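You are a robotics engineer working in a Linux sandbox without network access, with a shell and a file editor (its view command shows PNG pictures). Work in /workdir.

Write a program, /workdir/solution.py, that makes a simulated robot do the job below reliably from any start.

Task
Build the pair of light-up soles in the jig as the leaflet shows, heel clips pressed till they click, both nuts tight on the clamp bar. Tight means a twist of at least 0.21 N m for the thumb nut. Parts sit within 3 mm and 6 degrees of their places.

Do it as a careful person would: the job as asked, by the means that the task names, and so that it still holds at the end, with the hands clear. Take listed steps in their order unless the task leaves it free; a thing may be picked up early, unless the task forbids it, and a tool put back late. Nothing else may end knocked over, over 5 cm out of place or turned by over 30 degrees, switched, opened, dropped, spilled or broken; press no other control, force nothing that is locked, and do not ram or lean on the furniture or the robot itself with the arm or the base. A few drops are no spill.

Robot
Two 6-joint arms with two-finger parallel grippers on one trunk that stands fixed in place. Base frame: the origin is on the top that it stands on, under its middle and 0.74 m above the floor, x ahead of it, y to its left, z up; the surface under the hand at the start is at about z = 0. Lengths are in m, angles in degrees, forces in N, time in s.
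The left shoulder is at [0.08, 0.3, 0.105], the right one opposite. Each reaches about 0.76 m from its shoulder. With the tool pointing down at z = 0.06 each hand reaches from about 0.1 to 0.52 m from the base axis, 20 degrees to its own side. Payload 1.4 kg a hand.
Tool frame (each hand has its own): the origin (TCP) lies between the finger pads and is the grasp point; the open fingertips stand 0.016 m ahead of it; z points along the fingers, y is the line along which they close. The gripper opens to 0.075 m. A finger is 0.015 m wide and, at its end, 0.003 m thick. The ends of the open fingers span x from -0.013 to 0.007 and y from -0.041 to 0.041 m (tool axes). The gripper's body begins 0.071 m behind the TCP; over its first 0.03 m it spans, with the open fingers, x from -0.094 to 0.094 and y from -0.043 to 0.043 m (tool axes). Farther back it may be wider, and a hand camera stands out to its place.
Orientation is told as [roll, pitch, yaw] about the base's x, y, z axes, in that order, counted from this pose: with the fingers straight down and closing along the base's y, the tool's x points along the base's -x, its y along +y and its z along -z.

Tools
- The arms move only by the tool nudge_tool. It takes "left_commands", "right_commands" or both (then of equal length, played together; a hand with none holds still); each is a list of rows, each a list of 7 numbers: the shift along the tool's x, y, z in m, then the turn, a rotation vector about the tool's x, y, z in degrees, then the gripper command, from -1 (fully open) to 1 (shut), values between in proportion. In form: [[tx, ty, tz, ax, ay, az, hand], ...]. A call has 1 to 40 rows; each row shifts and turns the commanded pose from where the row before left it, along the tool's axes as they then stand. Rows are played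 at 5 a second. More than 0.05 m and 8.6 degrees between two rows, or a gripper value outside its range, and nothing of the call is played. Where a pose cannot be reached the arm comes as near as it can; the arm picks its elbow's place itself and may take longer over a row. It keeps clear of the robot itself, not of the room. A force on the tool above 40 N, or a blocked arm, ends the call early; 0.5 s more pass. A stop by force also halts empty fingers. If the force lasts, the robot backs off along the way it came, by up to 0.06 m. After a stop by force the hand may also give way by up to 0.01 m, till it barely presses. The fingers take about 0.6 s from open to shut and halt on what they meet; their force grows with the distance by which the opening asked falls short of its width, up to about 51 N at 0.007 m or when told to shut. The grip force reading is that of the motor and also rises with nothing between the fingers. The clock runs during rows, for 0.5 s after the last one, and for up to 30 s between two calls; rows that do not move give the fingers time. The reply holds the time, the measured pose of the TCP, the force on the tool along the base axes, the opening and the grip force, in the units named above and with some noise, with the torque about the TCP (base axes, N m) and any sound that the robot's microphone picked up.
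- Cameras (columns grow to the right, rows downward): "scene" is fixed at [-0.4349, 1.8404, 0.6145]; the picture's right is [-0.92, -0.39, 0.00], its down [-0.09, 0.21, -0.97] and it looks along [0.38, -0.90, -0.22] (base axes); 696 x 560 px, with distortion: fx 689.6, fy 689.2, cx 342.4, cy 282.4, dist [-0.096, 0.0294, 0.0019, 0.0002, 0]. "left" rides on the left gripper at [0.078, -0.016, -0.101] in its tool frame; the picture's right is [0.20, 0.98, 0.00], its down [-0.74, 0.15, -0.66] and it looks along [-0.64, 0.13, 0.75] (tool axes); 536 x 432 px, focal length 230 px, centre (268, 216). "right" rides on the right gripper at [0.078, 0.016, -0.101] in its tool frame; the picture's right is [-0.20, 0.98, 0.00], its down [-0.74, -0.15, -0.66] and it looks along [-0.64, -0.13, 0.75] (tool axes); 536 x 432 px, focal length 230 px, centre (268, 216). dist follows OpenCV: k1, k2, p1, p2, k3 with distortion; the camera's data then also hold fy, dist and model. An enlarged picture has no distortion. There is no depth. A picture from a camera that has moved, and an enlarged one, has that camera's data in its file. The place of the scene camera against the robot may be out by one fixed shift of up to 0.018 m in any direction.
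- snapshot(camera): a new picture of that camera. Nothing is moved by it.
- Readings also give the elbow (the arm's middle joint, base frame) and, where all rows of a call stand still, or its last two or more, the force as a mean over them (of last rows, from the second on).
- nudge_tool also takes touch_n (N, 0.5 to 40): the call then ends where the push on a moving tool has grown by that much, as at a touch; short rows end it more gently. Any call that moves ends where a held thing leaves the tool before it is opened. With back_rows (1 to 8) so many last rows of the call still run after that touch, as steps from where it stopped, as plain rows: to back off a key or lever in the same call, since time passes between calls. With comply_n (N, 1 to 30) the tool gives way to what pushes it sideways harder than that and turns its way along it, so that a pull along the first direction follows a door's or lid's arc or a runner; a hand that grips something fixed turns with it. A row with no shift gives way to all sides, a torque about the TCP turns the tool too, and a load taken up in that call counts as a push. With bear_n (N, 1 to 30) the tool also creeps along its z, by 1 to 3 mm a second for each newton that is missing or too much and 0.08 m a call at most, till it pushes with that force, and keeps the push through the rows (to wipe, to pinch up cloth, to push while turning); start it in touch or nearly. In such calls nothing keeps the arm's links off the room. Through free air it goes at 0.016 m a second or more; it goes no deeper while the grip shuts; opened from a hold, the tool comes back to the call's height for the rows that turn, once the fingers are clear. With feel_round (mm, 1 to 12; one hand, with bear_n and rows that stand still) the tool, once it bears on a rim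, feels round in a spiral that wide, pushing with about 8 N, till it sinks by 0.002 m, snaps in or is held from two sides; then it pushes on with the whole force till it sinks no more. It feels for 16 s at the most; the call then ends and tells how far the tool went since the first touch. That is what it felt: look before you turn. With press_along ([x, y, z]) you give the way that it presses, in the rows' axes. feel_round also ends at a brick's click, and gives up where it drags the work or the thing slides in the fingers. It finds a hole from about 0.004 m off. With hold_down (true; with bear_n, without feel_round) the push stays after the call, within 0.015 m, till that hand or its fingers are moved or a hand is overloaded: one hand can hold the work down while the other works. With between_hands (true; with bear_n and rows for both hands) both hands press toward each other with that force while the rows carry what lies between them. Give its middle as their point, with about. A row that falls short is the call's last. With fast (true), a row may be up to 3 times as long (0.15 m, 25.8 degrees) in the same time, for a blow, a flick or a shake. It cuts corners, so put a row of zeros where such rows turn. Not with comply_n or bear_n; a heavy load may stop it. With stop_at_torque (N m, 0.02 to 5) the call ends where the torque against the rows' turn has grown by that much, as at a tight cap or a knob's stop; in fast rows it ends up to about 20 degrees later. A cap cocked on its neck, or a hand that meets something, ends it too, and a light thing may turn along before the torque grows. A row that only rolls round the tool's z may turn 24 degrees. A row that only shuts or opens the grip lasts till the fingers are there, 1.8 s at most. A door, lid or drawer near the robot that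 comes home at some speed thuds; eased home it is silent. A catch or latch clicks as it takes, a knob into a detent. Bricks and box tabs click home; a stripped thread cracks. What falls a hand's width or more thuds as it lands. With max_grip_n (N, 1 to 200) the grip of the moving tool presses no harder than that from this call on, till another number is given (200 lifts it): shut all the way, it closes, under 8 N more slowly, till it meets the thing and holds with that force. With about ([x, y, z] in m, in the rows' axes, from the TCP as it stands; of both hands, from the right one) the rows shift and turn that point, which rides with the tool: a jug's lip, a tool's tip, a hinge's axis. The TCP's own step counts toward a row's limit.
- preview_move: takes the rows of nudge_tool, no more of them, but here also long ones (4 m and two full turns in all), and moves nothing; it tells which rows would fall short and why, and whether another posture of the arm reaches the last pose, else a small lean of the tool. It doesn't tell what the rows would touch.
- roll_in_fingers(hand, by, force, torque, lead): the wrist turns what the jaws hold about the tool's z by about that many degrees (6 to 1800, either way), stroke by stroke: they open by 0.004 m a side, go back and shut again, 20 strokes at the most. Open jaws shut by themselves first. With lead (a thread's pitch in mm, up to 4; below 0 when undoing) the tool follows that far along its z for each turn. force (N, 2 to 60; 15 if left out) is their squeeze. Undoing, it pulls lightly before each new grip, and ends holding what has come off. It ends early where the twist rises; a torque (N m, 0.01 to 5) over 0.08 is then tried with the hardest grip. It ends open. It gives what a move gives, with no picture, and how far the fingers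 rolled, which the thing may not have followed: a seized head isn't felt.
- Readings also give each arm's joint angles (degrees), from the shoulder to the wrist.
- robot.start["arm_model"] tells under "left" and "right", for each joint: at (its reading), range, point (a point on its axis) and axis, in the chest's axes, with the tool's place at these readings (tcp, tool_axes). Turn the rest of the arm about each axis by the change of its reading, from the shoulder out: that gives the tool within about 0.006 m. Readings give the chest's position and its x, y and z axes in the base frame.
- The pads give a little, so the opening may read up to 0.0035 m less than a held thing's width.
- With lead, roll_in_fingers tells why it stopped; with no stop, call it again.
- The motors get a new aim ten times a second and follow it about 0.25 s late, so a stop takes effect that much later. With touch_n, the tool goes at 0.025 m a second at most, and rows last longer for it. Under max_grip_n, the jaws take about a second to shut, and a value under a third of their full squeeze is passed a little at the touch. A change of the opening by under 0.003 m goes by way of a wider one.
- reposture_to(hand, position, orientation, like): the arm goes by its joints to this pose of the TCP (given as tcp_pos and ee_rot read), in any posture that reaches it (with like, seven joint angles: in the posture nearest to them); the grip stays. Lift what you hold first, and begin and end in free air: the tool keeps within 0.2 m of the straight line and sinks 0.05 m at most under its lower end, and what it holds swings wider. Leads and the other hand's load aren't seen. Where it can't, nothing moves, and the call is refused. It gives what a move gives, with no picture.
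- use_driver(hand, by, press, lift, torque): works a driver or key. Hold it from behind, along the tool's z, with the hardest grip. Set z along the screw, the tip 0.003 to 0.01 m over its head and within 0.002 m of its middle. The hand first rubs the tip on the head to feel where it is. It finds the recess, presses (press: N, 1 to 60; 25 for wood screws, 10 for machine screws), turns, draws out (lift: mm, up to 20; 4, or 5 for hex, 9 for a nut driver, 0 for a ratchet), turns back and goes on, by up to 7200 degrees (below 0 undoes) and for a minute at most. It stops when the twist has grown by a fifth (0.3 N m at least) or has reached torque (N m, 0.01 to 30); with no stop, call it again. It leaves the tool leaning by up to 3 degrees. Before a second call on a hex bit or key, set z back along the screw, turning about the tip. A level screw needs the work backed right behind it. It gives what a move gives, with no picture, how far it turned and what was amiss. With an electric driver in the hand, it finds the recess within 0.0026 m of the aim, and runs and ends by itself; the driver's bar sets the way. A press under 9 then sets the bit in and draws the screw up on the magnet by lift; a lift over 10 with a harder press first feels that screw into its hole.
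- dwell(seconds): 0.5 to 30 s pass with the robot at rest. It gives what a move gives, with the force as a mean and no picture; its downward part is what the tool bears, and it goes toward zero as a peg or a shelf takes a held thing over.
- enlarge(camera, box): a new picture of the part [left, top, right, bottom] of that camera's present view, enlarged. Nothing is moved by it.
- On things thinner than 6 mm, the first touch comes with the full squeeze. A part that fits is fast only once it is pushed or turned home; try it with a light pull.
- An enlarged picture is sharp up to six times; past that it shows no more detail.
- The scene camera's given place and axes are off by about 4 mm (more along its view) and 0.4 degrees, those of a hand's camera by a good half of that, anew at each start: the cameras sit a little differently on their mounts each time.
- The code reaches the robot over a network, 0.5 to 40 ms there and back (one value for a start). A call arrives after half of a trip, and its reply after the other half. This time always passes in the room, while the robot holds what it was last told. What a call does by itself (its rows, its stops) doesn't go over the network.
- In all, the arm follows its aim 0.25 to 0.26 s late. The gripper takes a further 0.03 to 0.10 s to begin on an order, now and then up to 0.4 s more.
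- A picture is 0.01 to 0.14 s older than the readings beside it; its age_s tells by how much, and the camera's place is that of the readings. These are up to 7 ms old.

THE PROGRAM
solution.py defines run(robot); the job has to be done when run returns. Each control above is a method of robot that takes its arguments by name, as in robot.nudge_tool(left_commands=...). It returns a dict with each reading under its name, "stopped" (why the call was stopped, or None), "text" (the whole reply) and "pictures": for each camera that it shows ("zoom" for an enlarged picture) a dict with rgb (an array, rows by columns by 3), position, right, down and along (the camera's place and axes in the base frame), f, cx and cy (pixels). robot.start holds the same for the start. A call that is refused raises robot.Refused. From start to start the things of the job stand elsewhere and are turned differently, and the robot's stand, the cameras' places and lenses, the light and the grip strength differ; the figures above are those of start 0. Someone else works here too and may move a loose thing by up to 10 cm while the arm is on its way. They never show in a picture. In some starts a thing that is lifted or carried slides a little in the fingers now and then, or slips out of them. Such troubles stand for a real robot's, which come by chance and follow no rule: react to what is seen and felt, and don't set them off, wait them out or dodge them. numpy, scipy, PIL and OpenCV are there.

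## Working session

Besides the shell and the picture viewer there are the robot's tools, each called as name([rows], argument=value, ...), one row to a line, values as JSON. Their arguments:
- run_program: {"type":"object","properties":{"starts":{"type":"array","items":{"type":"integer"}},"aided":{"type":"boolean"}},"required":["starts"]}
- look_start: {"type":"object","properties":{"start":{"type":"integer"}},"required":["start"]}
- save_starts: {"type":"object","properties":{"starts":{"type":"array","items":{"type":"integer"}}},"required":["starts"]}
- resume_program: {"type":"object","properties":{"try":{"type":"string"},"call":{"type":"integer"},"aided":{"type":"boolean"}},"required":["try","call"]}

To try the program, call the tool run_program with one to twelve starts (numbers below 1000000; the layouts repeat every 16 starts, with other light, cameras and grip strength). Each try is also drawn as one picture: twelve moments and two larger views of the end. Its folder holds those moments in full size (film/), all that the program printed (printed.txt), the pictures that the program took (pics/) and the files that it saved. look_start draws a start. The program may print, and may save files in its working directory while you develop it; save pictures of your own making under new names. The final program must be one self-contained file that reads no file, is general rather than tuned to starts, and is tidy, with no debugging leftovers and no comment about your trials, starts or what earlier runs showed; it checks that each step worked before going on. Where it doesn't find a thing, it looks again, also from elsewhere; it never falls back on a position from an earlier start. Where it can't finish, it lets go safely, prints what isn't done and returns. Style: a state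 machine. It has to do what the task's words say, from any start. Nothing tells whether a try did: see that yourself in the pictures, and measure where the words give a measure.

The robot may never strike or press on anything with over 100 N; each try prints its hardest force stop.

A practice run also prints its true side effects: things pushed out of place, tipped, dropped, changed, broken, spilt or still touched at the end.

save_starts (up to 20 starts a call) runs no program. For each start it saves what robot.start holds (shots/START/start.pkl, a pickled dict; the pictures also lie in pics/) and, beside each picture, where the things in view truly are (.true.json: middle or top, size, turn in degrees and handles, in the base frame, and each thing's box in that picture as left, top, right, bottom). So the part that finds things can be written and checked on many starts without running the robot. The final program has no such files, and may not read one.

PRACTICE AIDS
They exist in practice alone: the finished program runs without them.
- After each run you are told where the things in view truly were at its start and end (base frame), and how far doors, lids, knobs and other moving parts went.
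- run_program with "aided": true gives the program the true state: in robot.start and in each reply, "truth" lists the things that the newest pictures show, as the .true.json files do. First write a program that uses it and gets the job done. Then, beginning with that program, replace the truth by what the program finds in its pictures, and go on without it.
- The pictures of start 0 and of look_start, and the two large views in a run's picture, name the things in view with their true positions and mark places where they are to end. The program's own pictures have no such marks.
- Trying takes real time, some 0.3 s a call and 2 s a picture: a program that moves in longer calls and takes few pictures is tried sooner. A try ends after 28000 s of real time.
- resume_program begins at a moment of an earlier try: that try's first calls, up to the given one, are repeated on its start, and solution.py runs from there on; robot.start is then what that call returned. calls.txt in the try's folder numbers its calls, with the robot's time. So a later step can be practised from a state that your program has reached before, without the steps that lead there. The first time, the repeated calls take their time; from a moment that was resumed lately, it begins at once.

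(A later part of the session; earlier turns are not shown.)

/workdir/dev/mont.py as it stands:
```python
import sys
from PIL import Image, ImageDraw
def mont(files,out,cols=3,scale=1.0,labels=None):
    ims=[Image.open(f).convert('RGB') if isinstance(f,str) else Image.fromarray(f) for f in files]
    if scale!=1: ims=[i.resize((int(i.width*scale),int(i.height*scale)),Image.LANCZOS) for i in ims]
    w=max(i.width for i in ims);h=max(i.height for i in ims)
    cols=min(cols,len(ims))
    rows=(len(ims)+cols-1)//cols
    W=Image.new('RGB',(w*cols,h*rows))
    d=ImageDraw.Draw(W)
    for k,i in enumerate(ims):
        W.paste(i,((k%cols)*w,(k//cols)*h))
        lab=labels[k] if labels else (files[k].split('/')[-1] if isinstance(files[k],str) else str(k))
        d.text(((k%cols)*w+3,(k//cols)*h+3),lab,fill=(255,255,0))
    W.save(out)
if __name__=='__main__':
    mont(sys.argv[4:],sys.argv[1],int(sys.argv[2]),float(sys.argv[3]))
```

```bash
cd /workdir; sed -n 1,290p src/i*.py
```

```text
# ------------------------------------------------------------------------------------- the job

ORDER = ("outsole", "midsole", "light module", "gel pad", "arch shank", "heel clip", "insole",
         "clamp bar", "thumb nut")
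STEPS = [(name, side) for name in ORDER for side in ((0,) if name == "clamp bar" else (1, -1))]
# Heights over a part's seat (mm): where it meets the rim, and under which it has gone in.
ENTRY = {"outsole": (12, 1.5), "midsole": (8, 1.2), "light module": (12, 8.8), "gel pad": (12, 8.8),
         "arch shank": (12, 8.8), "heel clip": (8, 4), "insole": (4, 2),
         "clamp bar": (STUD_TOP - POST_TOP, 2), "thumb nut": (15, 11)}
SWAY = {"outsole": 1, "midsole": 1, "insole": 1, "clamp bar": 0.7}
SUPPORT = {"outsole": 0.9, "midsole": 0.9, "arch shank": 0.55, "thumb nut": 0.5}
TAMP_AT = {"outsole": (0, 0, 3), "midsole": (14, 0, 20), "insole": (10, 0, 4)}
NUT_GAP = 43 * MM
TIGHT = 0.42
MOST_TRIES = 16
SURVEY = ((0.15, 0.11, range(75, -61, -45)), (0.23, 0.14, range(-60, 71, 26)),
          (0.33, 0.12, range(80, -61, -20)), (0.44, 0.15, range(-60, 81, 20)))
SECOND_SURVEY = ((0.18, 0.12, range(88, -61, -29)), (0.28, 0.11, range(-50, 91, 20)),
                 (0.39, 0.11, range(90, -51, -20)), (0.49, 0.12, range(-50, 71, 20)))


def stations_of(rings):
    return [(swing * DEG, reach, height) for reach, height, swings in rings for swing in swings]


class Job:
    """The state machine. Each state is a method that returns the name of the next one."""

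    def __init__(self, robot):
        self.robot, self.hands = robot, [Hand(robot, name) for name in HANDS]
        self.bench = self.main = self.planner = self.move = self.busy = self.lost = None
        self.built, self.tries, self.state = {}, collections.Counter(), "survey"
        self.tamped = False

    def advance(self):
        """Runs the present state and gives the next one."""
        try:
            return getattr(self, self.state)()
        except (Trouble, self.robot.Refused) as trouble:
            print(f"{self.state}: {trouble}")
            self.tries[self.step] += 1
            if self.state in ("give_up", "finish"):
                return None
            return "recover" if self.tries[self.step] < MOST_TRIES else "give_up"

    @property
    def step(self):
        return next((step for step in STEPS if step not in self.built), None)

    def seat_of(self, name, side):
        """What a part rests on, and the part's pose on it."""
        jig = self.bench.jig
        if name == "outsole":
            return jig, flat_pose(0, side * SLOT * MM, (PLATE_TOP + 0.3) * MM)
        if name == "clamp bar":
            return jig, flat_pose(STUD[0] * MM, 0, POST_TOP * MM, np.pi / 2)
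        if name == "thumb nut":
            return jig, flat_pose(STUD[0] * MM, side * STUD[1] * MM, BAR_TOP * MM)
        if name == "midsole":
            return self.built["outsole", side], flat_pose(0, 0, 3.2 * MM)
        if name in POCKETS:
            place = (POCKETS[name][0], -0.5 * side, MIDSOLE_TOP - 12)
        else:
            place = (0, 0, MIDSOLE_TOP) if name == "insole" else (-66.2, -0.45 * side, MIDSOLE_TOP - 7.3)
        return self.built["midsole", side], pose(None, np.array(place) * MM)

    # ------------------------------------------------------------------------------- moving about

    def park(self, hand):
        goal = hand.within_reach(hand.polar(60 * DEG, 0.2, 0.15))
        self.go(hand, goal) if self.bench else hand.travel(goal)

    def use(self, hand):
        """Gets the other hand out of the way."""
        if self.busy not in (None, hand):
            self.park(self.busy)
        self.busy = hand

    def go(self, hand, goal):
        """Takes the lowest way to a pose that keeps hand and load clear of everything."""
        chart, routes = self.bench.heights(hand.load, margin=12 * MM), []
        for height in np.array([45, 65, 85, 110]) * MM:
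            start, end = hand.raised(hand.frame, height), hand.raised(goal, height)
            for route in ([start, end], [start, hand.drawn_in(start), hand.drawn_in(end), end]):
                routes.append((self.bench.headroom(chart, hand.swept(route)), route))
            if max(room for room, _ in routes) > 15 * MM:
                break
        route = max(routes, key=lambda entry: min(entry[0], 15 * MM))[1]
        hand.travel(*route, goal)

    def back_off(self, hand, distance):
        hand.slide(hand.within_reach(hand.frame @ flat_pose(0, 0, distance)), pace=8 * MM)

    # ------------------------------------------------------------------------------------ looking

    def look(self, hand, points):
        view = hand.view()
        hand.enlarge(view, points)
        return view

    def sweep(self, hand, stations):
        """Takes a picture from each of some places over the bench."""
        views = []
        for station in stations:
            goal = hand.within_reach(hand.polar(*station))
            if not self.bench:
                hand.travel(goal, pace=40 * MM)
            elif self.bench.headroom(self.bench.heights(), apply(goal, hand.outline())) > 10 * MM:
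                self.go(hand, goal)
            views.append(hand.view())
        return views

    def lookouts(self):
        """Hands, with places to look from: around a lost part first, then over the whole bench."""
        hands = self.hands
        if self.lost:
            hands = sorted(hands, key=lambda hand: self.lost.distance(hand.foot))
            x, y, _ = self.lost.frame[:3, 3] - hands[0].foot
            swing, reach = hands[0].side * np.arctan2(y, x), np.hypot(x, y)
            for ahead, asides in ((0.0, [0]), (-0.08, [-0.07, 0.07]), (0.05, [0.08, -0.08])):
                yield hands[0], [(swing + aside / reach, np.clip(reach + ahead, 0.15, 0.49), 0.11)
                                 for aside in asides]
        for hand in hands:
            yield hand, stations_of(SECOND_SURVEY)

    def gauge_load(self, view):
        """Measures how the part sits in the fingers."""
        hand, to_camera = view.hand, inverse(view.hand.mount)
        fit = fit_with_care(view.pictures, [(hand.load.shape, to_camera @ hand.hold)], to_camera,
                            [5 * MM, 1 * MM, 1.2 * MM, 1 * DEG, 4 * DEG, 2 * DEG], 3 * MM,
                            shifts=[(slid, 0) for slid in (0, 3, -3, 6, -6, 9, -9)])
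        if fit.support < 0.65:
            raise Trouble(f"the {hand.load.name} does not sit right in the fingers")
        hand.hold = hand.mount @ fit.frame @ hand.hold

    def gauge(self, view, thing, doubt, reach):
        """Fits the jig or a part in it, minding what hides it; gives the fit and the pose seen."""
        hand, to_camera = view.hand, inverse(view.camera)
        start = to_camera @ thing.frame
        others = [(other.shape, to_camera @ other.frame) for other in self.bench.things
                  if other not in (thing, hand.load) and other.distance(thing.frame[:3, 3]) < 0.2]
        if hand.load:
            others.append((hand.load.shape, inverse(hand.mount) @ hand.hold))
        fit = fit_edges(view.pictures, [(thing.shape, start)], start,
                        np.array(doubt) * ([MM] * 3 + [DEG] * 3), reach, others)
        return fit, view.camera @ fit.frame

    def restack(self):
        for thing in self.built.values():
            thing.frame = thing.base.frame @ thing.seat

    def gauge_jig(self, view):
        """Measures where the jig stands as seen from here."""
        jig = self.bench.jig
        fit, frame = self.gauge(view, jig, [3, 3, 1.5, 0.4, 0.4, 0.6], 5 * MM)
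        if fit.support < 0.6:
            raise Trouble("the jig does not look as it should")
        seen = inverse(view.frame) @ frame
        view.hand.calibration.learn(view.joints, seen, fit.spread, 0.0, jig)
        jig.frame = view.frame @ seen
        self.restack()

    def gauge_part(self, view, thing):
        """Measures where a built-in part lies within its play."""
        fit, frame = self.gauge(view, thing, [1.5, 1.5, 0.4, 0.2, 0.2, 1.5], 3 * MM)
        if fit.support < 0.6:
            raise Trouble(f"the {thing.name} in the jig does not look as it should")
        self.note_seat(thing, frame)

    def note_seat(self, thing, frame):
        seat = inverse(thing.base.frame) @ frame
        thing.seat = flat_pose(*seat[:2, 3], thing.seat[2, 3], yaw_of(seat))
        self.restack()

    def gauge_base(self, view):
        self.gauge_jig(view)
        if self.move.base.name == "midsole" and self.move.thing.name != "insole":
            self.gauge_part(view, self.move.base)

    def spot(self, view, thing):
        """Measures a loose part anew where it is expected. Tells whether it is there."""
        fit, seen = measure(view, thing, 5 * MM, NEARBY)
        if fit.support < 0.9:
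            level = level_of(thing.name, thing.frame)
            second = recognise(view, thing.name, thing.frame[:2, 3], 15 * MM, level, (thing.side,))
            if second and second[1].support > fit.support:
                _, fit, seen = second
        if fit.support < 0.75:
            return False
        take_in(view, thing, fit, seen)
        view.hand.calibration.forget(thing)
        return True

    # --------------------------------------------------------------------------- states: fetching

    def survey(self):
        """Each hand looks the bench over, finds the parts and learns its own errors from them."""
        for hand in self.hands:
            self.park(hand)
        views, found = {}, {}
        for hand in self.hands:
            views[hand] = self.sweep(hand, stations_of(SURVEY))
            hand.travel(hand.drawn_in(hand.frame))
            self.park(hand)
            hand.find_mount(views[hand])
            found[hand] = [thing for name, repeats in SIGHTINGS.items() for thing in
                           find_all(views[hand], name, repeats, STAND_TOP * (name == "insole"))]
            for thing in found[hand]:
                if thing.lies_level:
                    thing.frame = hand.calibration.place(thing, thing.frame[2, 3])
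            for landmark in list(hand.calibration.landmarks):
                if landmark.name != "jig":
                    hand.calibration.forget(landmark)
        jigs = [(thing.distance(hand.foot), i) for i, hand in enumerate(self.hands)
                for thing in found[hand] if thing.name == "jig"]
        if not jigs:
            raise Trouble("the jig is nowhere to be seen")
        self.main, helper = self.hands[min(jigs)[1]], self.hands[1 - min(jigs)[1]]
        join_worlds(helper, found[helper], found[self.main])
        things = []
        sightings = [(thing.merit - thing.distance(hand.foot), thing)
                     for hand in self.hands for thing in found[hand]]
        for _, thing in sorted(sightings, key=lambda sighting: -sighting[0]):
            kin = [other for other in things if other.name == thing.name]
            if len(kin) < COUNTS[thing.name] and all(
                    other.distance(thing.frame[:3, 3]) > 25 * MM for other in kin):
                things.append(thing)
        self.bench = Bench(things, sum(views.values(), []))
        self.planner = Planner(self.bench, [self.main, helper], self.main)
        return "choose"

    def choose(self):
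        """Picks the part for the next step and plans its move."""
        if self.step is None:
            return "finish"
        self.tries[self.step] += 1
        if self.tries[self.step] > MOST_TRIES:
            return "give_up"
        name, side = self.step
        base, seat = self.seat_of(name, side)
        place, self.move = base.frame @ seat, None
        loose = [thing for thing in self.bench.things
                 if thing.name == name and thing.base is None and thing.side in (0, side)]
        if self.lost or not loose:
            return "search"
        thing = min(loose, key=lambda thing: thing.distance(place[:3, 3]))
        self.move = self.planner.plan(thing, place)
        self.move.base, self.move.seat = base, inverse(base.frame) @ self.move.goal
        return "approach"

    def search(self):
        """Looks for a part that was moved, has slipped from the fingers or was overlooked."""
        name, side = self.step
        kin = [thing for thing in self.bench.things if thing.name == name and thing is not self.lost]
        for hand, stations in self.lookouts():
            self.use(hand)
            hand.opening = WIDE_OPEN
            views, found = self.sweep(hand, stations), []
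            for level in (0.0, STAND_TOP, 2 * STAND_TOP):
                found += find_all(views, name, 1, level, bench_around=0.0)
            for thing in found:
                hand.calibration.forget(thing)
            found = [thing for thing in found if thing.side in (0, side)
                     and all(other.distance(thing.frame[:3, 3]) > 20 * MM for other in kin)]
            if found:
                best = max(found, key=lambda thing: thing.merit + 0.05 * thing.lies_level)
                if self.lost:
                    self.bench.things.remove(self.lost)
                    if best.distance(self.lost.frame[:3, 3]) < 10 * MM:
                        best.failures = self.lost.failures
                self.bench.add(best)
                self.lost = None
                return "choose"
        self.tries[self.step] += MOST_TRIES // 2
        raise Trouble(f"the {name} is nowhere to be seen")

    def approach(self):
        """Goes over the part and measures where it lies now."""
        hand, thing, grasp = self.move.hand, self.move.thing, self.move.grasp
        self.use(hand)
        hand.opening, expected = self.move.gap, thing.frame
        self.go(hand, hand.within_reach(thing.frame @ grasp.frame @ flat_pose(0, 0, 45 * MM)))
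        if not self.spot(self.look(hand, thing.corners()), thing):
            thing.failures[hand.name, grasp.label] += 1
            self.lost = thing
            return "search"
        shift = difference(expected, thing.frame)
        turned = wrap(shift[5], SYMMETRY.get(thing.name, 2 * np.pi))
```

```bash
cd /workdir; sed -n 290,530p src/i*.py; cat dev/jobrun.py; cat dev/base.py; cat dev/sm.sh
```

```text
        turned = wrap(shift[5], SYMMETRY.get(thing.name, 2 * np.pi))
        thing.frame = moved(thing.frame, [0, 0, 0, 0, 0, turned - shift[5]])
        return "grip" if np.linalg.norm(shift[:3]) < 10 * MM and abs(turned) < 10 * DEG else "choose"

    def grip(self):
        hand, thing, grasp = self.move.hand, self.move.thing, self.move.grasp
        goal = off_bench(thing.frame @ grasp.frame)
        hand.slide(goal @ Planner.BACK_OFF)
        hand.settle(goal @ Planner.BACK_OFF, 1 * MM, 2 * MM, tries=3)
        hand.slide(goal, pace=6 * MM)
        hand.settle(goal, 1 * MM, 0.8 * MM, tries=4)
        if thing.name == "insole" and not level_of(thing.name, thing.frame):
            hand.press(2)
        if hand.frame[2, 3] > goal[2, 3] + 3 * MM:
            raise Trouble(f"the fingers did not get down beside the {thing.name}")
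        hand.shut()
        if not grasp.fits(hand.gap):
            raise Trouble(f"the fingers missed the {thing.name}")
        hand.load, hand.hold = thing, inverse(hand.frame) @ thing.frame
        hand.hold[1, 3] = inverse(grasp.frame)[1, 3]
        hand.slide(goal @ Planner.BACK_OFF, pace=8 * MM, rest=0)
        return "fit" if self.move.final else "ferry"

    def ferry(self):
        """Sets the part down on the bench, where it can be taken with a better grasp."""
        hand, thing = self.move.hand, self.move.thing
        goal = self.move.goal @ self.move.grasp.frame
        self.go(hand, goal @ Planner.BACK_OFF)
        hand.slide(shifted(goal, 3 * MM * UP), pace=6 * MM)
        hand.press(3)
        thing.frame = hand.frame @ hand.hold
        thing.frame = flat_pose(*thing.frame[:2, 3], 0, yaw_of(thing.frame))
        thing.lies_level = True
        thing.failures.clear()
        hand.release(self.move.gap)
        hand.slide(goal @ Planner.BACK_OFF)
        return "choose"

    # ---------------------------------------------------------------------------- states: fitting

    @property
    def place(self):
        return self.move.base.frame @ self.move.seat

    def over_seat(self, height):
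        """The pose of the hand that holds its load at a height over the seat."""
        return shifted(self.place, height * UP) @ inverse(self.main.hold)

    def take_aim(self):
        """Measures the load and its seat in one view."""
        hand = self.main
        view = self.look(hand, np.vstack([hand.load.corners(self.place),
                                          hand.load.corners(hand.frame @ hand.hold)]))
        self.gauge_load(view)
        self.gauge_base(view)

    def fit(self):
        """Brings the part over its seat and takes aim, once from afar and once from close by."""
        hand, entry = self.main, ENTRY[self.move.thing.name][0] * MM
        self.go(hand, hand.within_reach(self.over_seat(entry + 25 * MM)))
        self.take_aim()
        hand.slide(hand.within_reach(self.over_seat(entry + 5 * MM)), pace=6 * MM, rest=2)
        self.take_aim()
        hand.sounds, self.tamped = "", hand.load.name in ("heel clip", "clamp bar", "thumb nut")
        return "insert"

    def is_in(self):
        height = difference(self.over_seat(0), self.main.frame)[2]
        return height < ENTRY[self.move.thing.name][1] * MM

    def insert(self):
        """Sets the part down on its seat; if it stays on the rim, lifts it and aims anew."""
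        hand, name = self.main, self.move.thing.name
        entry = ENTRY[name][0] * MM
        for _ in range(6):
            hand.settle(self.over_seat(entry + 2 * MM), 0.4 * MM, 1.2 * MM, 0.3 * DEG)
            hand.press(4)
            for radius in (2 * MM, 3 * MM):
                if not self.is_in():
                    hand.wiggle(radius, SWAY.get(name, 2) * DEG, 4)
                    hand.press(4)
            if self.is_in():
                return {"heel clip": "snap", "thumb nut": "screw"}.get(name, "let_go")
            rise = difference(hand.frame, self.over_seat(entry + 4 * MM))[2]
            hand.slide(shifted(hand.frame, rise * UP), pace=4 * MM)
            hand.settle(self.over_seat(entry + 3 * MM), 0.6 * MM, 1.5 * MM, 0.3 * DEG, tries=3)
            self.take_aim()
        raise Trouble(f"the {name} does not go in")

    def snap(self):
        """Presses a heel clip harder and harder till it is heard to click."""
        hand = self.main
        for force in (8, 13, 18, 24):
            hand.press(force)
            if "snap" in hand.sounds or "click" in hand.sounds:
                return "let_go"
        raise Trouble("the heel clip does not click")

    def let_go(self):
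        hand = self.main
        hand.press(7)
        above = self.over_seat(45 * MM)
        self.move.thing.frame = self.place
        hand.release(hand.gap + 9 * MM)
        hand.slide(hand.within_reach(above), rest=2)
        return "check"

    def take_nut(self, force):
        """Rolls back over the nut and grips it. Gives its axis and the yaw that ends the stroke."""
        hand, centre = self.main, self.place[:3, 3] + 8 * MM * UP
        yaws = hand.facing + np.arange(100, -101, -5) * DEG
        room = hand.calibration.room(np.array([flat_pose(*centre, yaw) for yaw in yaws]))
        yaws = yaws[room > min(2 * DEG, np.median(room))]
        yaws = max(np.split(yaws, np.flatnonzero(np.diff(yaws) < -6 * DEG) + 1), key=len)
        hand.roll_to(yaws[0], centre, 18 * DEG, fast=True)
        hand.settle(flat_pose(*centre, yaws[0]), 1.5 * MM, 1.5 * MM, 1.5 * DEG, tries=2)
        hand.shut(force)
        if not self.move.grasp.fits(hand.gap):
            raise Trouble("the thumb nut is not on its stud")
        return centre, yaws[-1]

    def screw(self):
        """Runs the nut down its stud, stroke by stroke, till it meets the bar."""
        hand, turned = self.main, 0.0
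        if hand.load:
            hand.load.frame = self.place
            hand.release(NUT_GAP)
        while turned < 10 * 360 * DEG:
            centre, end = self.take_nut(14)
            turned += max(wrap(yaw_of(hand.frame) - end - np.pi) + np.pi, 30 * DEG)
            stopped = hand.roll_to(end, centre, 14 * DEG, fast=True, stop_at_torque=0.12)
            hand.open(NUT_GAP)
            if stopped:
                return "tighten"
        raise Trouble("the thumb nut does not run down")

    def tighten(self):
        hand = self.main
        centre, end = self.take_nut(200)
        for _ in range(40):
            hand.play([hand.aim @ flat_pose(0, 0, 0, -1.5 * DEG)], rest=2, max_grip_n=200)
            if hand.twist > TIGHT or "crack" in hand.sounds:
                break
        tight = hand.twist > TIGHT
        hand.open(NUT_GAP)
        if not tight:
            self.tries[self.step] += 1
            return "screw" if self.tries[self.step] < MOST_TRIES else "give_up"
        self.back_off(hand, 40 * MM)
        return "check"

    def check(self):
        """Looks whether the part has come to lie in its place."""
        hand, thing = self.main, self.move.thing
        view = self.look(hand, thing.corners())
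        self.gauge_base(view)
        thing.frame = self.place
        self.gauge(view, thing, [2, 2, 4, 4, 4, 3], 3 * MM)
        fit, frame = self.gauge(view, thing, [1.5, 1.5, 0.4, 0.2, 0.2, 1.5], 3 * MM)
        miss = difference(self.place, frame)
        if fit.support < SUPPORT.get(thing.name, 0.8) or np.linalg.norm(miss[:2]) > 2.2 * MM:
            if self.tamped:
                raise Trouble(f"the {thing.name} does not sit in its place")
            return "tamp"
        thing.base, thing.seat, thing.lies_level = self.move.base, self.move.seat, False
        self.built[self.step] = thing
        if thing.name in SOLES:
            self.note_seat(thing, frame)
        return "choose"

    def tamp(self):
        """Presses a part that stands proud home with the shut fingertips."""
        hand, thing = self.main, self.move.thing
        self.tamped, hand.opening = True, 4 * MM
        above = hand.frame
        point = apply(self.place, np.array(TAMP_AT.get(thing.name, (0, 0, 12))) * MM)
        goal = pose(self.over_seat(0)[:3, :3], point + 14 * MM * UP)
        hand.slide(shifted(goal, 12 * MM * UP), goal, pace=6 * MM)
        hand.settle(goal, 1 * MM, 2 * MM, tries=2)
        hand.press(5)
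        hand.wiggle(2 * MM, 0, 5)
        hand.opening = self.move.gap
        hand.slide(goal, above, rest=2)
        return "check"

    # --------------------------------------------------------------------------- states: setbacks

    def recover(self):
        """Backs off after a setback; a part that is still held goes to a free spot."""
        hand, move = self.busy, self.move
        if not self.bench:
            return "survey"
        if not move:
            return "choose"
        move.thing.failures[hand.name, move.grasp.label] += 1
        if hand.load and move.grasp.fits(hand.gap):
            self.back_off(hand, 25 * MM)
            base, seat = self.seat_of(*self.step)
            self.planner.set_down([move], self.planner.fitting_grasps(move.thing, base.frame @ seat))
            return "ferry"
        if hand.load:
            place = hand.frame @ hand.hold
            move.thing.frame = flat_pose(*place[:2, 3], 0, yaw_of(place))
            self.lost, hand.load = move.thing, None
        move.thing.lies_level &= move.thing.frame[2, 3] == level_of(move.thing.name, move.thing.frame)
        self.move = None
        hand.open(move.gap)
        self.back_off(hand, 30 * MM)
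        return "choose"

    def give_up(self):
        """Sets down what is held and says what is left undone."""
        undone = [{1: "left ", -1: "right ", 0: ""}[side] + name
                  for name, side in STEPS if (name, side) not in self.built]
        print("Not done: " + ", ".join(undone))
        hand = self.busy
        if hand and hand.load:
            try:
                if self.recover() == "ferry":
                    self.ferry()
            except (Trouble, self.robot.Refused):
                hand.press(3)
                hand.release(hand.gap + 9 * MM)
        elif hand and hand.opening < hand.gap - 1 * MM:
            hand.open(hand.gap + 9 * MM)
        return "finish"

    def finish(self):
        if self.busy:
            self.park(self.busy)
        if self.step is None:
            print("Both soles are built and clamped.")


def run(robot):
    job = Job(robot)
    while job.state:
        job.state = job.advance()
from devrun import *
import traceback
def wrapf(obj,name,after):
    f=getattr(obj,name)
    def g(*a,**k):
        r=f(*a,**k);after(r,*a,**k);return r
    setattr(obj,name,g)
JOB=[None];VERB=[1]
def extra(r): return (r['stopped'] or '')+' '.join(l for l in r['text'].split('\n') if not l.startswith(('left_','right_','time_s','chest','left joints','right joints')))[:260]
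def relof(h):
    j=JOB[0];m=j.move
    if m is not None and h.load is not None and m.final: return 'rel '+str(show(inverse(m.base.frame@m.seat)@h.frame@h.hold))
    return 'at '+str(show(h.frame))
def p_play(r,h,aims,rest=0,**o):
    e=extra(r)
    if o or e: log(f'   [{h.robot.n}] {h.name[0]} {o}',relof(h),'F',h.force,'T',h.twist,'gap',mm(h.gap),e)
wrapf(Hand,'play',p_play)
wrapf(Hand,'settle',lambda r,h,f,*a,**k: VERB[0] and log(f'   [{h.robot.n}] settled',d6(difference(f,h.frame))))
FITS=[];LAST=[None]
def p_fit(r,pics,bodies,pivot,doubt,reach,others=(),start=None):
    FITS.append(r);r.change=r.frame@inverse(pivot);LAST[0]=r.all=(pics,bodies,others,r)
wrapf(base,'fit_edges',p_fit)
def pic(tag):
    pics,bodies,others,r=LAST[0]
    ims=[draw(p,[(s,r.change@f) for s,f in bodies],others,scale=1.5) for p in pics]
    savepic(f'v{JOB[0].robot.n:04d}_{tag}',np.hstack([cv2.resize(i,(804,648)) for i in ims]))
def p_g(tag):
    def f(r,j,view,*a,**k):
        if FITS:
            b=max(FITS,key=lambda x:x.support)
            if VERB[0]: log(f'   [{j.robot.n}] {tag} n={len(FITS)} sup {b.support:.2f} seen {b.seen:.0f} step',d6(b.step),(relof(view.hand) if tag=='jig' and view.hand.load else ''))
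            LAST[0]=b.all
            if b.support<.75 or VERB[0]>1: pic(tag)
        FITS.clear()
    return f
def p_gauge(r,j,view,thing,doubt,*a,**k):
    b=r[0];log(f'   [{j.robot.n}] gauge {thing.name} z{doubt[2]} sup {b.support:.2f} seen {b.seen:.0f} step',d6(b.step))
    if b.support<.75 or VERB[0]>1: pic(thing.name.split()[-1]+str(doubt[2]))
    FITS.clear()
wrapf(Job,'gauge',p_gauge)
wrapf(Job,'take_aim',lambda r,j:log('        ->',relof(j.main)))
for n,t in(('gauge_load','load'),('spot','spot')):
    if hasattr(Job,n): wrapf(Job,n,p_g(t))
wrapf(Job,'look',lambda *a,**k:FITS.clear())
def p_print(*a): print(*a);log('!!',*a)
base.print=p_print
def drive(robot,ck=None,until=lambda j:False):
    if ck: robot,job=restore(robot,ck if ck[0]=='/' else '/workdir/runs/'+ck)
    else: robot=Counting(robot);job=Job(robot)
    JOB[0]=job
    while job.state and not until(job):
        m=job.move
        log(f'== {job.state} {job.step} [{robot.n}] t={robot.t:.0f}',(f'{m.hand.name} {"final" if m.final else show(m.goal)[[0,1,5]]} thing {show(m.thing.frame)} grasp {show(m.grasp.frame)} gap {mm(m.gap)}' if job.state=='approach' else ''))
        try:
            job.state=job.advance()
            if job.state=='recover' and LAST[0]: pic('trouble')
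        except Exception as e:
            log(traceback.format_exc());print('CRASH',job.state,job.step,repr(e))
            break
        if job.state: save(robot,job,f'{robot.n}_{job.state}')
    log('END',job.state,job.step,f't={robot.t:.0f} cpu={time.process_time():.0f}')
    return job

def offline(run,ck,**k):
    """replays a run's trace from a checkpoint, in tmp/off"""
    os.makedirs('/workdir/tmp/off',exist_ok=True);os.chdir('/workdir/tmp/off');os.system('rm -f *')
    try: return drive(Replay(run,int(ck.split('_')[0])),f'{run}/ck_{ck}.pkl',**k)
    except EndOfTrace as e: print('end of trace',e);return JOB[0]

base.log=log;base.show=show;base.savepic=savepic
import sys,pickle,os
sys.path.insert(0,'/workdir/dev')
for _f in sorted(os.listdir('/workdir/src')):
    if _f.endswith('.py') and _f[0] in os.environ.get('PARTS','abcdefghij'): exec(compile(open('/workdir/src/'+_f).read(),'/workdir/src/'+_f,'exec'))
from mont import mont
from kin import Arm as KArm, cam_pose, pose_of, IDX
np.set_printoptions(precision=3,suppress=True,linewidth=170)
def loadlog(r): return pickle.load(open(f'/workdir/runs/{r}/log.pkl','rb'))
def draw(pic,bodies,others=(),scale=2,reach=1e-3,match=True):
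    im=pic.rgb.astype('f4');im[pic.free==0]*=0.6;im[pic.free==0,2]+=40
    im=cv2.resize(im.clip(0,255).astype('u1'),None,fx=scale,fy=scale,interpolation=cv2.INTER_CUBIC)
    e=visible_edges(bodies,others);p=pic.project(e[:,:3]);ok=pic.shows(p,4);e=e[ok];p=p[ok]
    if len(e)==0: return im
    f,a,s=pic.match_edges(e,reach)
    for q,ss in zip(p,s):
        c=tuple(int(round(v*16)) for v in (q+.5)*scale-.5)
        cv2.circle(im,c,14,(0,255,0) if ss>.15 else (255,0,0),-1,cv2.LINE_AA,4)
    return im
#!/bin/bash
# compact summary of runs
for r in "$@"; do echo "#### $r"; grep -E -B${B:-0} '^!!|^== search|^END|left the tool|Traceback' /workdir/runs/$r/log.txt | grep -v '^--' | cut -c1-${W:-170}; done
```

```bash
cd /workdir; grep -il crack runs/027*/log.txt; grep -n "^==\|^!!" runs/027_start56/log.txt | sed -n '/thumb nut/,$p' | cut -c1-200 | head -60
```

```text
586:== choose ('thumb nut', 1) [888] t=1233 
587:== approach ('thumb nut', 1) [888] t=1233 right final thing [ 372.43 -362.89    0.      0.      0.     -0.65] grasp [ 0.   0.   5.5  0.   0.  40. ] gap 47.1
589:== grip ('thumb nut', 1) [891] t=1237 
593:== fit ('thumb nut', 1) [898] t=1246 
600:== insert ('thumb nut', 1) [904] t=1253 
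655:== screw ('thumb nut', 1) [985] t=1347 
704:== tighten ('thumb nut', 1) [1046] t=1479 
748:== screw ('thumb nut', 1) [1091] t=1530 
753:== tighten ('thumb nut', 1) [1097] t=1538 
797:== screw ('thumb nut', 1) [1140] t=1586 
801:!! screw: the thumb nut is not on its stud
802:== recover ('thumb nut', 1) [1144] t=1592 
803:!! recover: the right arm did not get to its goal
804:== recover ('thumb nut', 1) [1146] t=1596 
805:== choose ('thumb nut', 1) [1146] t=1596 
806:== approach ('thumb nut', 1) [1146] t=1596 right final thing [314.83 -31.22  51.83   0.05  -0.06   9.77] grasp [  0.    0.    5.5   0.    0.  130. ] gap 47.1
807:!! approach: the right arm did not get to its goal
808:== recover ('thumb nut', 1) [1147] t=1599 
809:== choose ('thumb nut', 1) [1149] t=1603 
810:== approach ('thumb nut', 1) [1149] t=1603 right final thing [314.83 -31.22  51.83   0.05  -0.06   9.77] grasp [0.  0.  5.5 0.  0.  0. ] gap 47.1
812:== grip ('thumb nut', 1) [1152] t=1609 
816:!! grip: the right arm did not get to its goal
817:== recover ('thumb nut', 1) [1163] t=1621 
818:!! recover: the right arm did not get to its goal
819:== give_up ('thumb nut', 1) [1164] t=1623 
820:!! Not done: left thumb nut, right thumb nut
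824:== finish ('thumb nut', 1) [1170] t=1630 
```

```bash
cd /workdir; cat dev/devrun.py dev/x_seat.py dev/st.py
```

```text
"""dev harness: counts calls, logs to file, checkpoints"""
import sys,os,pickle,time,gzip
sys.path.insert(0,'/workdir/dev')
import base
from base import *
LOG=None
def log(*a):
    global LOG
    if LOG is None: LOG=open('log.txt','a',buffering=1)
    print(*a,file=LOG)
def _pack(r):
    r=dict(r)
    if r.get('pictures'): r['pictures']={k:dict(v,rgb=cv2.imencode('.png',np.asarray(v['rgb'],'u1'),[cv2.IMWRITE_PNG_COMPRESSION,1])[1]) for k,v in r['pictures'].items()}
    return r
def _unpack(r):
    r=dict(r)
    if r.get('pictures'): r['pictures']={k:dict(v,rgb=cv2.imdecode(v['rgb'],1)) for k,v in r['pictures'].items()}
    return r
class Counting:
    def __init__(s,robot,n=0):
        s.r=robot;s.n=n;s.start=robot.start;s.truth=None;s.Refused=robot.Refused;s.t=0
        s.f=None if isinstance(robot,Replay) else open('trace.pkl','wb')
        if s.f: pickle.dump((n,'start',{},_pack(robot.start)),s.f)
    def __getattr__(s,k):
        f=getattr(s.r,k)
        def call(**kw):
            r=f(**kw);s.n+=1;s.t=r.get('time_s',s.t)
            if s.f: pickle.dump((s.n,k,kw,_pack(r)),s.f);s.f.flush()
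            if r.get('truth') is not None: s.truth=r['truth']
            return r
        return call
def trace(run):
    out={}
    with open(f'/workdir/runs/{run}/trace.pkl','rb') as f:
        while True:
            try: e=pickle.load(f)
            except Exception: return out
            out[e[0]]=e[1:]
class EndOfTrace(BaseException): pass
class Replay:
    class Refused(Exception): pass
    def __init__(s,run,n=None,stop=10**9):
        s.tr=trace(run);s.n=min(s.tr) if n is None else n;s.start=_unpack(s.tr[s.n][2]);s.stop=stop
    def __getattr__(s,k):
        if k.startswith('__'): raise AttributeError(k)
        def call(**kw):
            s.n+=1
            if s.n not in s.tr or s.tr[s.n][0]!=k or s.n>s.stop: raise EndOfTrace(f'{s.n} wanted {k}')
            return _unpack(s.tr[s.n][2])
        return call
def save(robot,obj,name):
    class P(pickle.Pickler):
        def persistent_id(s,o):
            if o is robot: return 'robot'
            if isinstance(o,Shape):
                for k,v in SHAPES.items():
                    if v is o: return k
            if isinstance(o,np.ndarray) and o.ndim==3 and o.shape[2]==3 and o.shape[0]>300: return 'none'
    with gzip.open(f'ck_{name}.pkl','wb',1) as f:
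        pickle.dump(robot.n,f);P(f).dump(obj)

def restore(robot,path):
    with (gzip.open if open(path,'rb').read(2)==b'\x1f\x8b' else open)(path,'rb') as f:
        r=Counting(robot,pickle.load(f))
        class U(pickle.Unpickler):
            def persistent_load(s,k): return r if k=='robot' else None if k=='none' else SHAPES[tuple(k)]
        return r,U(f).load()
def mm(v): return (np.asarray(v)*1e3).round(1)
def d6(d): return np.r_[d[:3]*1e3,d[3:]/DEG].round(2)
def show(F): return d6(difference(np.eye(4),F))
def savepic(name,im):
    from PIL import Image
    Image.fromarray(im.clip(0,255).astype('u1')).save(name+'.png')
from jobrun import *
def experiment(job):
    robot=job.robot;VERB[0]=0
    hand=job.main;name=job.move.thing.name;entry=ENTRY[name][0]*MM
    z=lambda: show(inverse(job.place)@hand.frame@hand.hold)
    for off in ([1.5,0],[-1.5,0.5],[0,1.5],[1.2,-1.2]):
        for method in ('feel','s2','s3'):
            hand.settle(shifted(job.over_seat(entry+2*MM),job.place[:3,:3]@np.r_[off,0]*MM),.4*MM,1.2*MM,.3*DEG)
            t0=robot.t;hand.press(4);a=z();txt=''
            if a[2]>1.2:
                if method=='feel': r=hand.play([hand.aim]*3,bear_n=5,feel_round=3);txt=extra(r)
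                else: hand.wiggle(int(method[1])*MM,1*DEG,4)
            b=z();hand.press(4);c=z()
            log('RES',name,off,method,a[:3],b[:3],c[:3],f'{robot.t-t0:.0f}s',txt)
            hand.slide(shifted(hand.frame,(entry+4*MM-c[2]*MM)*UP),pace=3*MM,rest=2)
            if method!='s2': job.take_aim()
    VERB[0]=1
o=Job.insert;DONE=[]
def ins(job):
    if job.step==('midsole',1) and not DONE:
        DONE.append(1);experiment(job)
    return o(job)
Job.insert=ins
import re,sys,collections,numpy as np
num=lambda s:[float(x) for x in s.split()]
rows=collections.defaultdict(list)
sel=[a for a in sys.argv[1:] if not a[0].isdigit()]
for run in [a for a in sys.argv[1:] if a[0].isdigit()]:
    state=step=None;cur=None
    for l in open(f'/workdir/runs/{run}/log.txt'):
        m=re.match(r"== (\w+) \('([\w ]+)', (-?\d)\) \[(\d+)\]",l)
        if m:
            state,step=m[1],m[2]
            if state=='fit': cur=dict(run=run[9:]+'@'+m[4],peck=[],chk=[],load=[],last=None,tamp=0);rows[step].append(cur)
            if state=='tamp': cur['tamp']+=1
            continue
        if cur is None: continue
        if l.startswith('RES'): cur['peck']=[];continue
        m=re.search(r"'bear_n': (\d+).*?\} rel \[(.*?)\] F \[(.*?)\]",l)
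        if m and state in('insert','snap','let_go'):
            cur['last']=num(m[2])
            if state=='insert':
                if not cur['peck']: cur['peck'].append([])
                cur['peck'][-1].append(cur['last'][2])
        if 'settled' in l and state=='insert': cur['peck'].append([])
        m=re.search(r"load n=\d+ sup ([\d.]+)",l)
        if m: cur['load'].append(float(m[1]))
        m=re.search(r"gauge ([\w ]+) z([\d.]+) sup ([\d.]+) seen (\d+) step \[(.*?)\]",l)
        if m and state=='check' and m[1]==step: cur['chk'].append((float(m[3]),num(m[5])))
for step,R in rows.items():
    if sel and step.split()[-1] not in sel: continue
    print('#',step)
    for c in R:
        if not c['last']: continue
        ch=c['chk'];P=[p for p in c['peck'] if p]
        print('  ',c['run'].ljust(7),' / '.join(f'{p[0]:.1f}'+(f'>{p[-1]:.1f}' if len(p)>2 else f',{p[-1]:.1f}' if len(p)>1 else '') for p in P),'| end',' '.join(f'{v:.1f}' for v in c['last'][:3]),'| ld %.2f'%min(c['load']),*('| z%.1f t%.1f firm %.2f d%.1f'%(a[1][2],np.hypot(*a[1][3:5]),b[0],np.hypot(*b[1][:2])) for a,b in zip(ch[::2],ch[1::2])))
```

```bash
cd /workdir; sed -n 593,825p runs/027_start56/log.txt | sed -E 's/ +/ /g' | cut -c1-190 | awk 'NR<20 || NR>48' | grep -v "^ \[1[01][0-9][0-9]\] r {'max_grip_n': 200} at" | head -130
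```

```text
== fit ('thumb nut', 1) [898] t=1246 
 [901] load n=1 sup 0.99 seen 108 step [ 0.11 0.18 0.28 -0.04 -0.24 -0. ] 
 [901] gauge jig z1.5 sup 0.97 seen 355 step [-0.44 0.8 0.21 0.05 -0.1 0.19]
 -> rel [ 2.48 -0.71 38.1 0.11 0.04 -0.23]
 [904] load n=1 sup 1.00 seen 108 step [-0.2 0.03 0.25 -0.03 0.12 -0.02] 
 [904] gauge jig z1.5 sup 0.98 seen 315 step [ 0.11 0.31 0.08 0.07 -0.05 0.02]
 -> rel [-0.05 -0.84 17.86 -0.36 0.56 -0.27]
== insert ('thumb nut', 1) [904] t=1253 
 [906] settled [-0.23 -0.14 0.48 -0.09 -0.11 0.24]
 [907] r {'bear_n': 4} rel [ 0.95 1.16 15.38 0.38 -0.71 0.25] F [0.9 1.2 3.6] T -0.01 gap 28.1 
 [908] r {'bear_n': 4} rel [ 1.57 -0.07 15.31 0.73 -1.32 -0.35] F [2.2 2.2 5.3] T -0.04 gap 28.1 
 [909] r {'bear_n': 4} rel [ 0.99 0.72 14.9 0.67 -1.24 -0.15] F [1.4 0.6 4.6] T -0.04 gap 28.1 
 [910] r {'bear_n': 4} rel [ 0.71 0.5 14.81 0.77 -1.54 -0.35] F [-1.4 -0.7 4.3] T -0.03 gap 28.1 
 [911] r {'bear_n': 4} rel [ 0.81 0.48 14.81 0.77 -1.54 -0.35] F [-0.3 -0.6 4.7] T -0.01 gap 28.1 
 [915] settled [-0.69 0.06 -1.94 -0.1 0.16 0.14]
 [917] load n=1 sup 1.00 seen 108 step [-0.14 0.03 0.17 -0.03 0.14 -0.01] 
 [917] gauge jig z1.5 sup 0.96 seen 315 step [ 0.13 -0.19 -0.26 0. 0.01 -0.12]
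 -> rel [-1.16 0.43 16.49 -0.18 0.26 0.25]
 [923] settled [-0.03 -0.62 -0.6 0.07 0.1 -0.24]
 [965] settled [ 0.04 -0.04 -0.49 -0.15 0.02 -0.08]
 [966] r {'bear_n': 4} rel [ 0.33 0.24 16.31 -0.03 -0.11 -0.08] F [0.4 1.1 4.3] T 0.02 gap 28.1 
 [967] r {'bear_n': 4} rel [-0.03 -0.26 16.04 0.11 -0.77 -0.87] F [-0.6 -0.9 3.3] T -0.01 gap 28.1 
 [968] r {'bear_n': 4} rel [ 0.07 -0.28 16.04 0.11 -0.77 -0.77] F [-0.1 -0.7 3.7] T 0.02 gap 28.1 
 [969] r {'bear_n': 4} rel [-0.65 0.4 16.02 0.26 -0.65 -0.37] F [-1.7 -2.4 3.5] T -0.01 gap 28.1 
 [970] r {'bear_n': 4} rel [-0.45 -0.02 16.12 0.34 -0.59 -0.47] F [ 0.3 -0.5 4.6] T -0.02 gap 28.1 
 [974] settled [-0.48 -0.14 -1.49 -0.16 0.16 0.12]
 [976] load n=1 sup 1.00 seen 109 step [ 0.01 -0.01 0.02 -0.05 0.01 -0. ] 
 [976] gauge jig z1.5 sup 0.99 seen 309 step [-0.54 0.43 -0.06 0.03 -0.02 0.12]
 -> rel [ 0.24 -0.66 16.5 -0.2 0.19 -0. ]
 [982] settled [-0.07 -0.35 -0.39 0.14 -0.32 0. ]
 [983] r {'bear_n': 4} rel [-0.11 -0.07 16.01 0.21 -0.49 0. ] F [0.2 0.2 4.6] T -0.03 gap 28.1 
 [984] r {'bear_n': 4} rel [-0.47 -1.28 8.42 -0.03 -0.19 -0.3 ] F [-1.2 -2.2 2.1] T -0.02 gap 28.1 
 [985] r {'bear_n': 4} rel [-0.45 -1.18 8.52 -0.03 -0.19 -0.3 ] F [ 0.5 -1.5 4.4] T -0.02 gap 28.1 
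== screw ('thumb nut', 1) [985] t=1347 
 [988] r {'fast': True} at [312.64 -29.02 50.43 1.57 0.62 146.52] F [-0.3 -0.1 -0.3] T -0.05 gap 43.2 
 [990] settled [-0.06 0.98 0.34 0.05 -0.19 0.35]
 [991] r {'max_grip_n': 14} at [315.98 -30.7 61.89 -0.35 -0.51 146.9 ] F [0.6 0.2 0.1] T 0.02 gap 27.8 
 [992] r {'fast': True, 'stop_at_torque': 0.12} at [317.46 -33.66 60.58 -0.16 -0.62 -52.7 ] F [ 0.7 -0.8 3.3] T 0.02 gap 27.5 
 [994] r {'fast': True} at [316.48 -30.77 54.1 0.66 0.21 138.61] F [-0.9 -1.2 -0.5] T -0.03 gap 42.4 
 [996] settled [-0.98 0.73 0.01 -0.04 0.04 0.34]
 [997] r {'max_grip_n': 14} at [315.19 -29.11 61.45 -0.09 -0.57 139.2 ] F [0.7 1.2 0.7] T 0.03 gap 26.9 
 [998] r {'fast': True, 'stop_at_torque': 0.12} at [316.12 -33.02 59.98 -0.18 -0.92 -60.9 ] F [2.2 0.1 3. ] T 0.07 gap 26.8 
 [1000] r {'fast': True} at [314.67 -30.78 56.81 0.68 -0.07 138.91] F [ 2.3 2.1 -0.5] T -0.03 gap 42.9 
 [1001] settled [-0.56 0.75 -1.38 0.17 -0.02 0.15]
 [1002] r {'max_grip_n': 14} at [314.84 -29.25 59.77 -0.33 -0.47 139.2 ] F [0.7 0.8 0.5] T 0.0 gap 28.9 
 [1003] r {'fast': True, 'stop_at_torque': 0.12} at [316.49 -33.54 58.8 -0.36 -0.8 -60.89] F [2.5 1.1 1.4] T 0.04 gap 28.9 
 [1005] r {'fast': True} at [314.51 -30.51 57.61 0.44 0.02 138.71] F [2. 2.1 0.5] T -0.03 gap 42.8 
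 [1006] settled [-0.74 0.91 -0.78 -0.03 -0.1 0.03]
 [1007] r {'max_grip_n': 14} at [314.79 -29.56 59.25 -0.11 -0.28 139.4 ] F [ 0.7 0.4 -0.8] T 0.0 gap 27.0 
 [1008] r {'fast': True, 'stop_at_torque': 0.12} at [316.08 -33.11 58.89 -0.16 -0.68 -60.5 ] F [1.3 0.8 1.1] T 0.08 gap 26.9 
 [1010] r {'fast': True} at [314.42 -29.49 58.31 0.39 -0.1 138.71] F [2.2 2.2 0.2] T -0.07 gap 42.9 
 [1011] settled [-1.01 0.52 -1.21 0.03 0.25 -0.1 ]
 [1012] r {'max_grip_n': 14} at [315.2 -30.16 59.86 -0.16 -0.4 139.2 ] F [ 0. -0.3 0.3] T 0.0 gap 28.7 
 [1013] r {'fast': True, 'stop_at_torque': 0.12} at [315.74 -32.77 58.99 -0.62 -0.64 -60.59] F [ 0.6 -0.4 -0.2] T 0.04 gap 28.4 
 [1015] r {'fast': True} at [315.36 -30.51 58.94 0.11 -0.11 138.81] F [2.5 1.8 0.8] T -0.02 gap 43.5 
 [1015] settled [ 0.52 0.72 -0.89 0.11 0.05 -0.33]
 [1016] r {'max_grip_n': 14} at [315.37 -29.84 59.45 0.08 -0.5 139.1 ] F [0.5 1. 0.7] T 0.02 gap 28.1 
 [1017] r {'fast': True, 'stop_at_torque': 0.12} at [316. -32.69 58.78 -0.07 -0.74 -60.8 ] F [0.6 0.9 1.4] T 0.09 gap 27.8 
 [1019] r {'fast': True} at [314.84 -30.09 58.93 0.22 -0.16 138.81] F [1.5 1.9 0.6] T -0.02 gap 42.7 
 [1019] settled [ 0.01 1.13 -0.9 0.18 0.12 -0.33]
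 [1020] r {'max_grip_n': 14} at [314.88 -29.22 59.74 0.03 -0.62 139. ] F [ 1.2 0.6 -0.1] T -0.03 gap 27.8 
 [1021] r {'fast': True, 'stop_at_torque': 0.12} at [316.98 -34.92 58.81 -0.41 -1.26 -60.8 ] F [3. 0.8 2. ] T 0.06 gap 26.5 
 [1023] r {'fast': True} at [314.64 -29.16 58.52 0.29 -0.32 138.9 ] F [2.3 1.4 0.7] T 0.0 gap 42.8 
 [1024] settled [-0.2 0.26 -0.99 0.31 0.12 -0.19]
 [1025] r {'max_grip_n': 14} at [315.36 -30.09 60.65 0.1 -0.78 139.1 ] F [ 0.1 -1. -0.7] T -0.02 gap 28.5 
 [1026] r {'fast': True, 'stop_at_torque': 0.12} at [316.42 -33.32 60.09 -0.18 -0.92 -60.9 ] F [2.3 1.9 1.9] T 0.03 gap 28.5 
 [1028] r {'fast': True} at [314.9 -29.57 59.11 0.39 -0.08 139.11] F [0.9 2.3 0.1] T -0.04 gap 42.6 
 [1029] settled [-1.34 0.44 -1.17 0.11 -0.09 -0.01]
 [1030] r {'max_grip_n': 14} at [314.5 -29.4 59.96 -0.14 -0.68 139.5 ] F [ 0.3 0.7 -0.2] T 0.01 gap 26.9 
 [1031] r {'fast': True, 'stop_at_torque': 0.12} at [316.19 -33.12 59.39 -0.22 -0.77 -60.7 ] F [2. 1.1 1.5] T 0.05 gap 26.5 
 [1033] r {'fast': True} at [314.2 -29.54 58.91 0.46 -0.25 139.21] F [1.3 1.7 0.9] T -0.04 gap 42.9 
 [1035] settled [-1.2 -0.21 -0.09 -0.18 0.18 -0.08]
 [1036] r {'max_grip_n': 14} at [315.59 -30.13 60.26 -0.09 -0.56 139.3 ] F [ 0.8 1.3 -0.7] T -0.04 gap 28.7 
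 [1037] r {'fast': True, 'stop_at_torque': 0.12} at [317.62 -35.76 59.23 -0.67 -1.1 -60.5 ] F [-0.3 -0.5 -0.5] T 0.06 gap 26.8 
 [1039] r {'fast': True} at [315.51 -30.3 59.72 0.32 0.08 138.91] F [2.6 0.5 0.6] T -0.01 gap 42.9 
 [1039] settled [ 0.67 0.92 -0.11 0.03 0.26 -0.24]
 [1040] r {'max_grip_n': 14} at [315.51 -29.96 59.22 0.35 -0.19 139.21] F [-0.4 -0.4 -0.3] T 0.05 gap 28.5 
 [1041] r {'fast': True, 'stop_at_torque': 0.12} at [316.04 -32.22 58.69 -0.23 -0.02 -60.69] F [3.3 0.6 1.1] T -0.03 gap 28.2 
 [1043] r {'fast': True} at [314.03 -30. 59.22 0.27 -0.06 138.51] F [1.3 1.8 1.7] T -0.04 gap 43.5 
 [1043] settled [-0.8 1.22 -0.61 0.11 0.18 -0.53]
 [1044] r {'max_grip_n': 14} at [315.07 -29.42 59.64 0.14 -0.68 138.8 ] F [ 0.6 0.6 -0.2] T 0.02 gap 28.9 
 [1045] r {'fast': True, 'stop_at_torque': 0.12} at [319.85 -19.02 60.08 1.61 -3.33 84.49] F [0.5 1.3 0.3] T -0.05 gap 21.5 stopped in row 5 (right hand): the held thing left the tool; the c
== tighten ('thumb nut', 1) [1046] t=1479 
 [1047] r {'fast': True} at [314.36 -36.15 58.6 -0.25 1.65 150.5 ] F [0.7 1.8 1.7] T 0.01 gap 43.0 
 [1049] settled [-0.57 0.53 0.33 0.04 -0.07 0.09]
== screw ('thumb nut', 1) [1091] t=1530 
 [1092] r {'fast': True} at [316.13 -36.2 59.41 -0.2 1.38 151. ] F [-0.7 -0.1 0.3] T -0.02 gap 42.6 
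 [1094] settled [-0.08 -0.55 0.65 -0.03 -0.14 -0.08]
 [1095] r {'max_grip_n': 14} at [315.46 -30.33 60.67 -0.27 -0.26 151.5 ] F [ 0.2 -0.4 0.1] T 0.06 gap 28.6 
 [1096] r {'fast': True, 'stop_at_torque': 0.12} at [316.9 -30.9 61.09 -0.2 -0.48 144.7 ] F [-0.6 1.2 0.4] T -0.04 gap 28.7 stopped in row 2 (right hand): the torque grew by the amount asked
== tighten ('thumb nut', 1) [1097] t=1538 
 [1098] r {'fast': True} at [313.66 -32.15 58.65 0.09 0.54 153.4 ] F [-2.1 -1.6 -0.7] T -0.05 gap 42.4 
 [1098] settled [-1.17 -0.93 -1.18 -0.36 0.15 0.27]
== screw ('thumb nut', 1) [1140] t=1586 
 [1141] r {'fast': True} at [290.88 -45.88 59.72 5.87 5.47 152.23] F [-5. -1. 4.9] T 0.06 gap 42.6 
 [1143] settled [-22.94 -13.99 -1.73 -1.72 1.81 0.16]
 [1144] r {'max_grip_n': 14} at [301.9 -26.61 57.08 -0.12 -3.22 153.44] F [-5.1 -0.1 3. ] T 0.02 gap 0.0 
!! screw: the thumb nut is not on its stud
== recover ('thumb nut', 1) [1144] t=1592 
!! recover: the right arm did not get to its goal
== recover ('thumb nut', 1) [1146] t=1596 
== choose ('thumb nut', 1) [1146] t=1596 
== approach ('thumb nut', 1) [1146] t=1596 right final thing [314.83 -31.22 51.83 0.05 -0.06 9.77] grasp [ 0. 0. 5.5 0. 0. 130. ] gap 47.1
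!! approach: the right arm did not get to its goal
== recover ('thumb nut', 1) [1147] t=1599 
== choose ('thumb nut', 1) [1149] t=1603 
== approach ('thumb nut', 1) [1149] t=1603 right final thing [314.83 -31.22 51.83 0.05 -0.06 9.77] grasp [0. 0. 5.5 0. 0. 0. ] gap 47.1
 [1152] spot n=1 sup 0.97 seen 171 step [-0.49 -1.03 2.27 -0.33 0.52 0.54] 
== grip ('thumb nut', 1) [1152] t=1609 
 [1156] settled [ 0.64 0.73 0.94 0.05 -0.1 -0.11]
 [1161] settled [-0.32 -0.52 1.36 -0.02 -0.32 -0.21]
!! grip: the right arm did not get to its goal
== recover ('thumb nut', 1) [1163] t=1621 
!! recover: the right arm did not get to its goal
== give_up ('thumb nut', 1) [1164] t=1623 
!! Not done: left thumb nut, right thumb nut
 [1166] r {'bear_n': 3} rel [ -2.48 -1.12 4.21 -1.25 4.62 -38.75] F [ 0.5 0.9 -3.3] T 0.13 gap 28.3 
 [1167] r {'bear_n': 3} rel [ -1.54 -1.27 3.46 -0.99 3.65 -38.8 ] F [1.6 2.1 0.7] T 0.14 gap 28.2 
 [1168] r {'bear_n': 3} rel [ -1.21 -1.24 3.15 -0.91 3.3 -38.71] F [3.3 2.8 2.7] T 0.16 gap 28.2 
== finish ('thumb nut', 1) [1170] t=1630 
END None ('thumb nut', 1) t=1637 cpu=149
```

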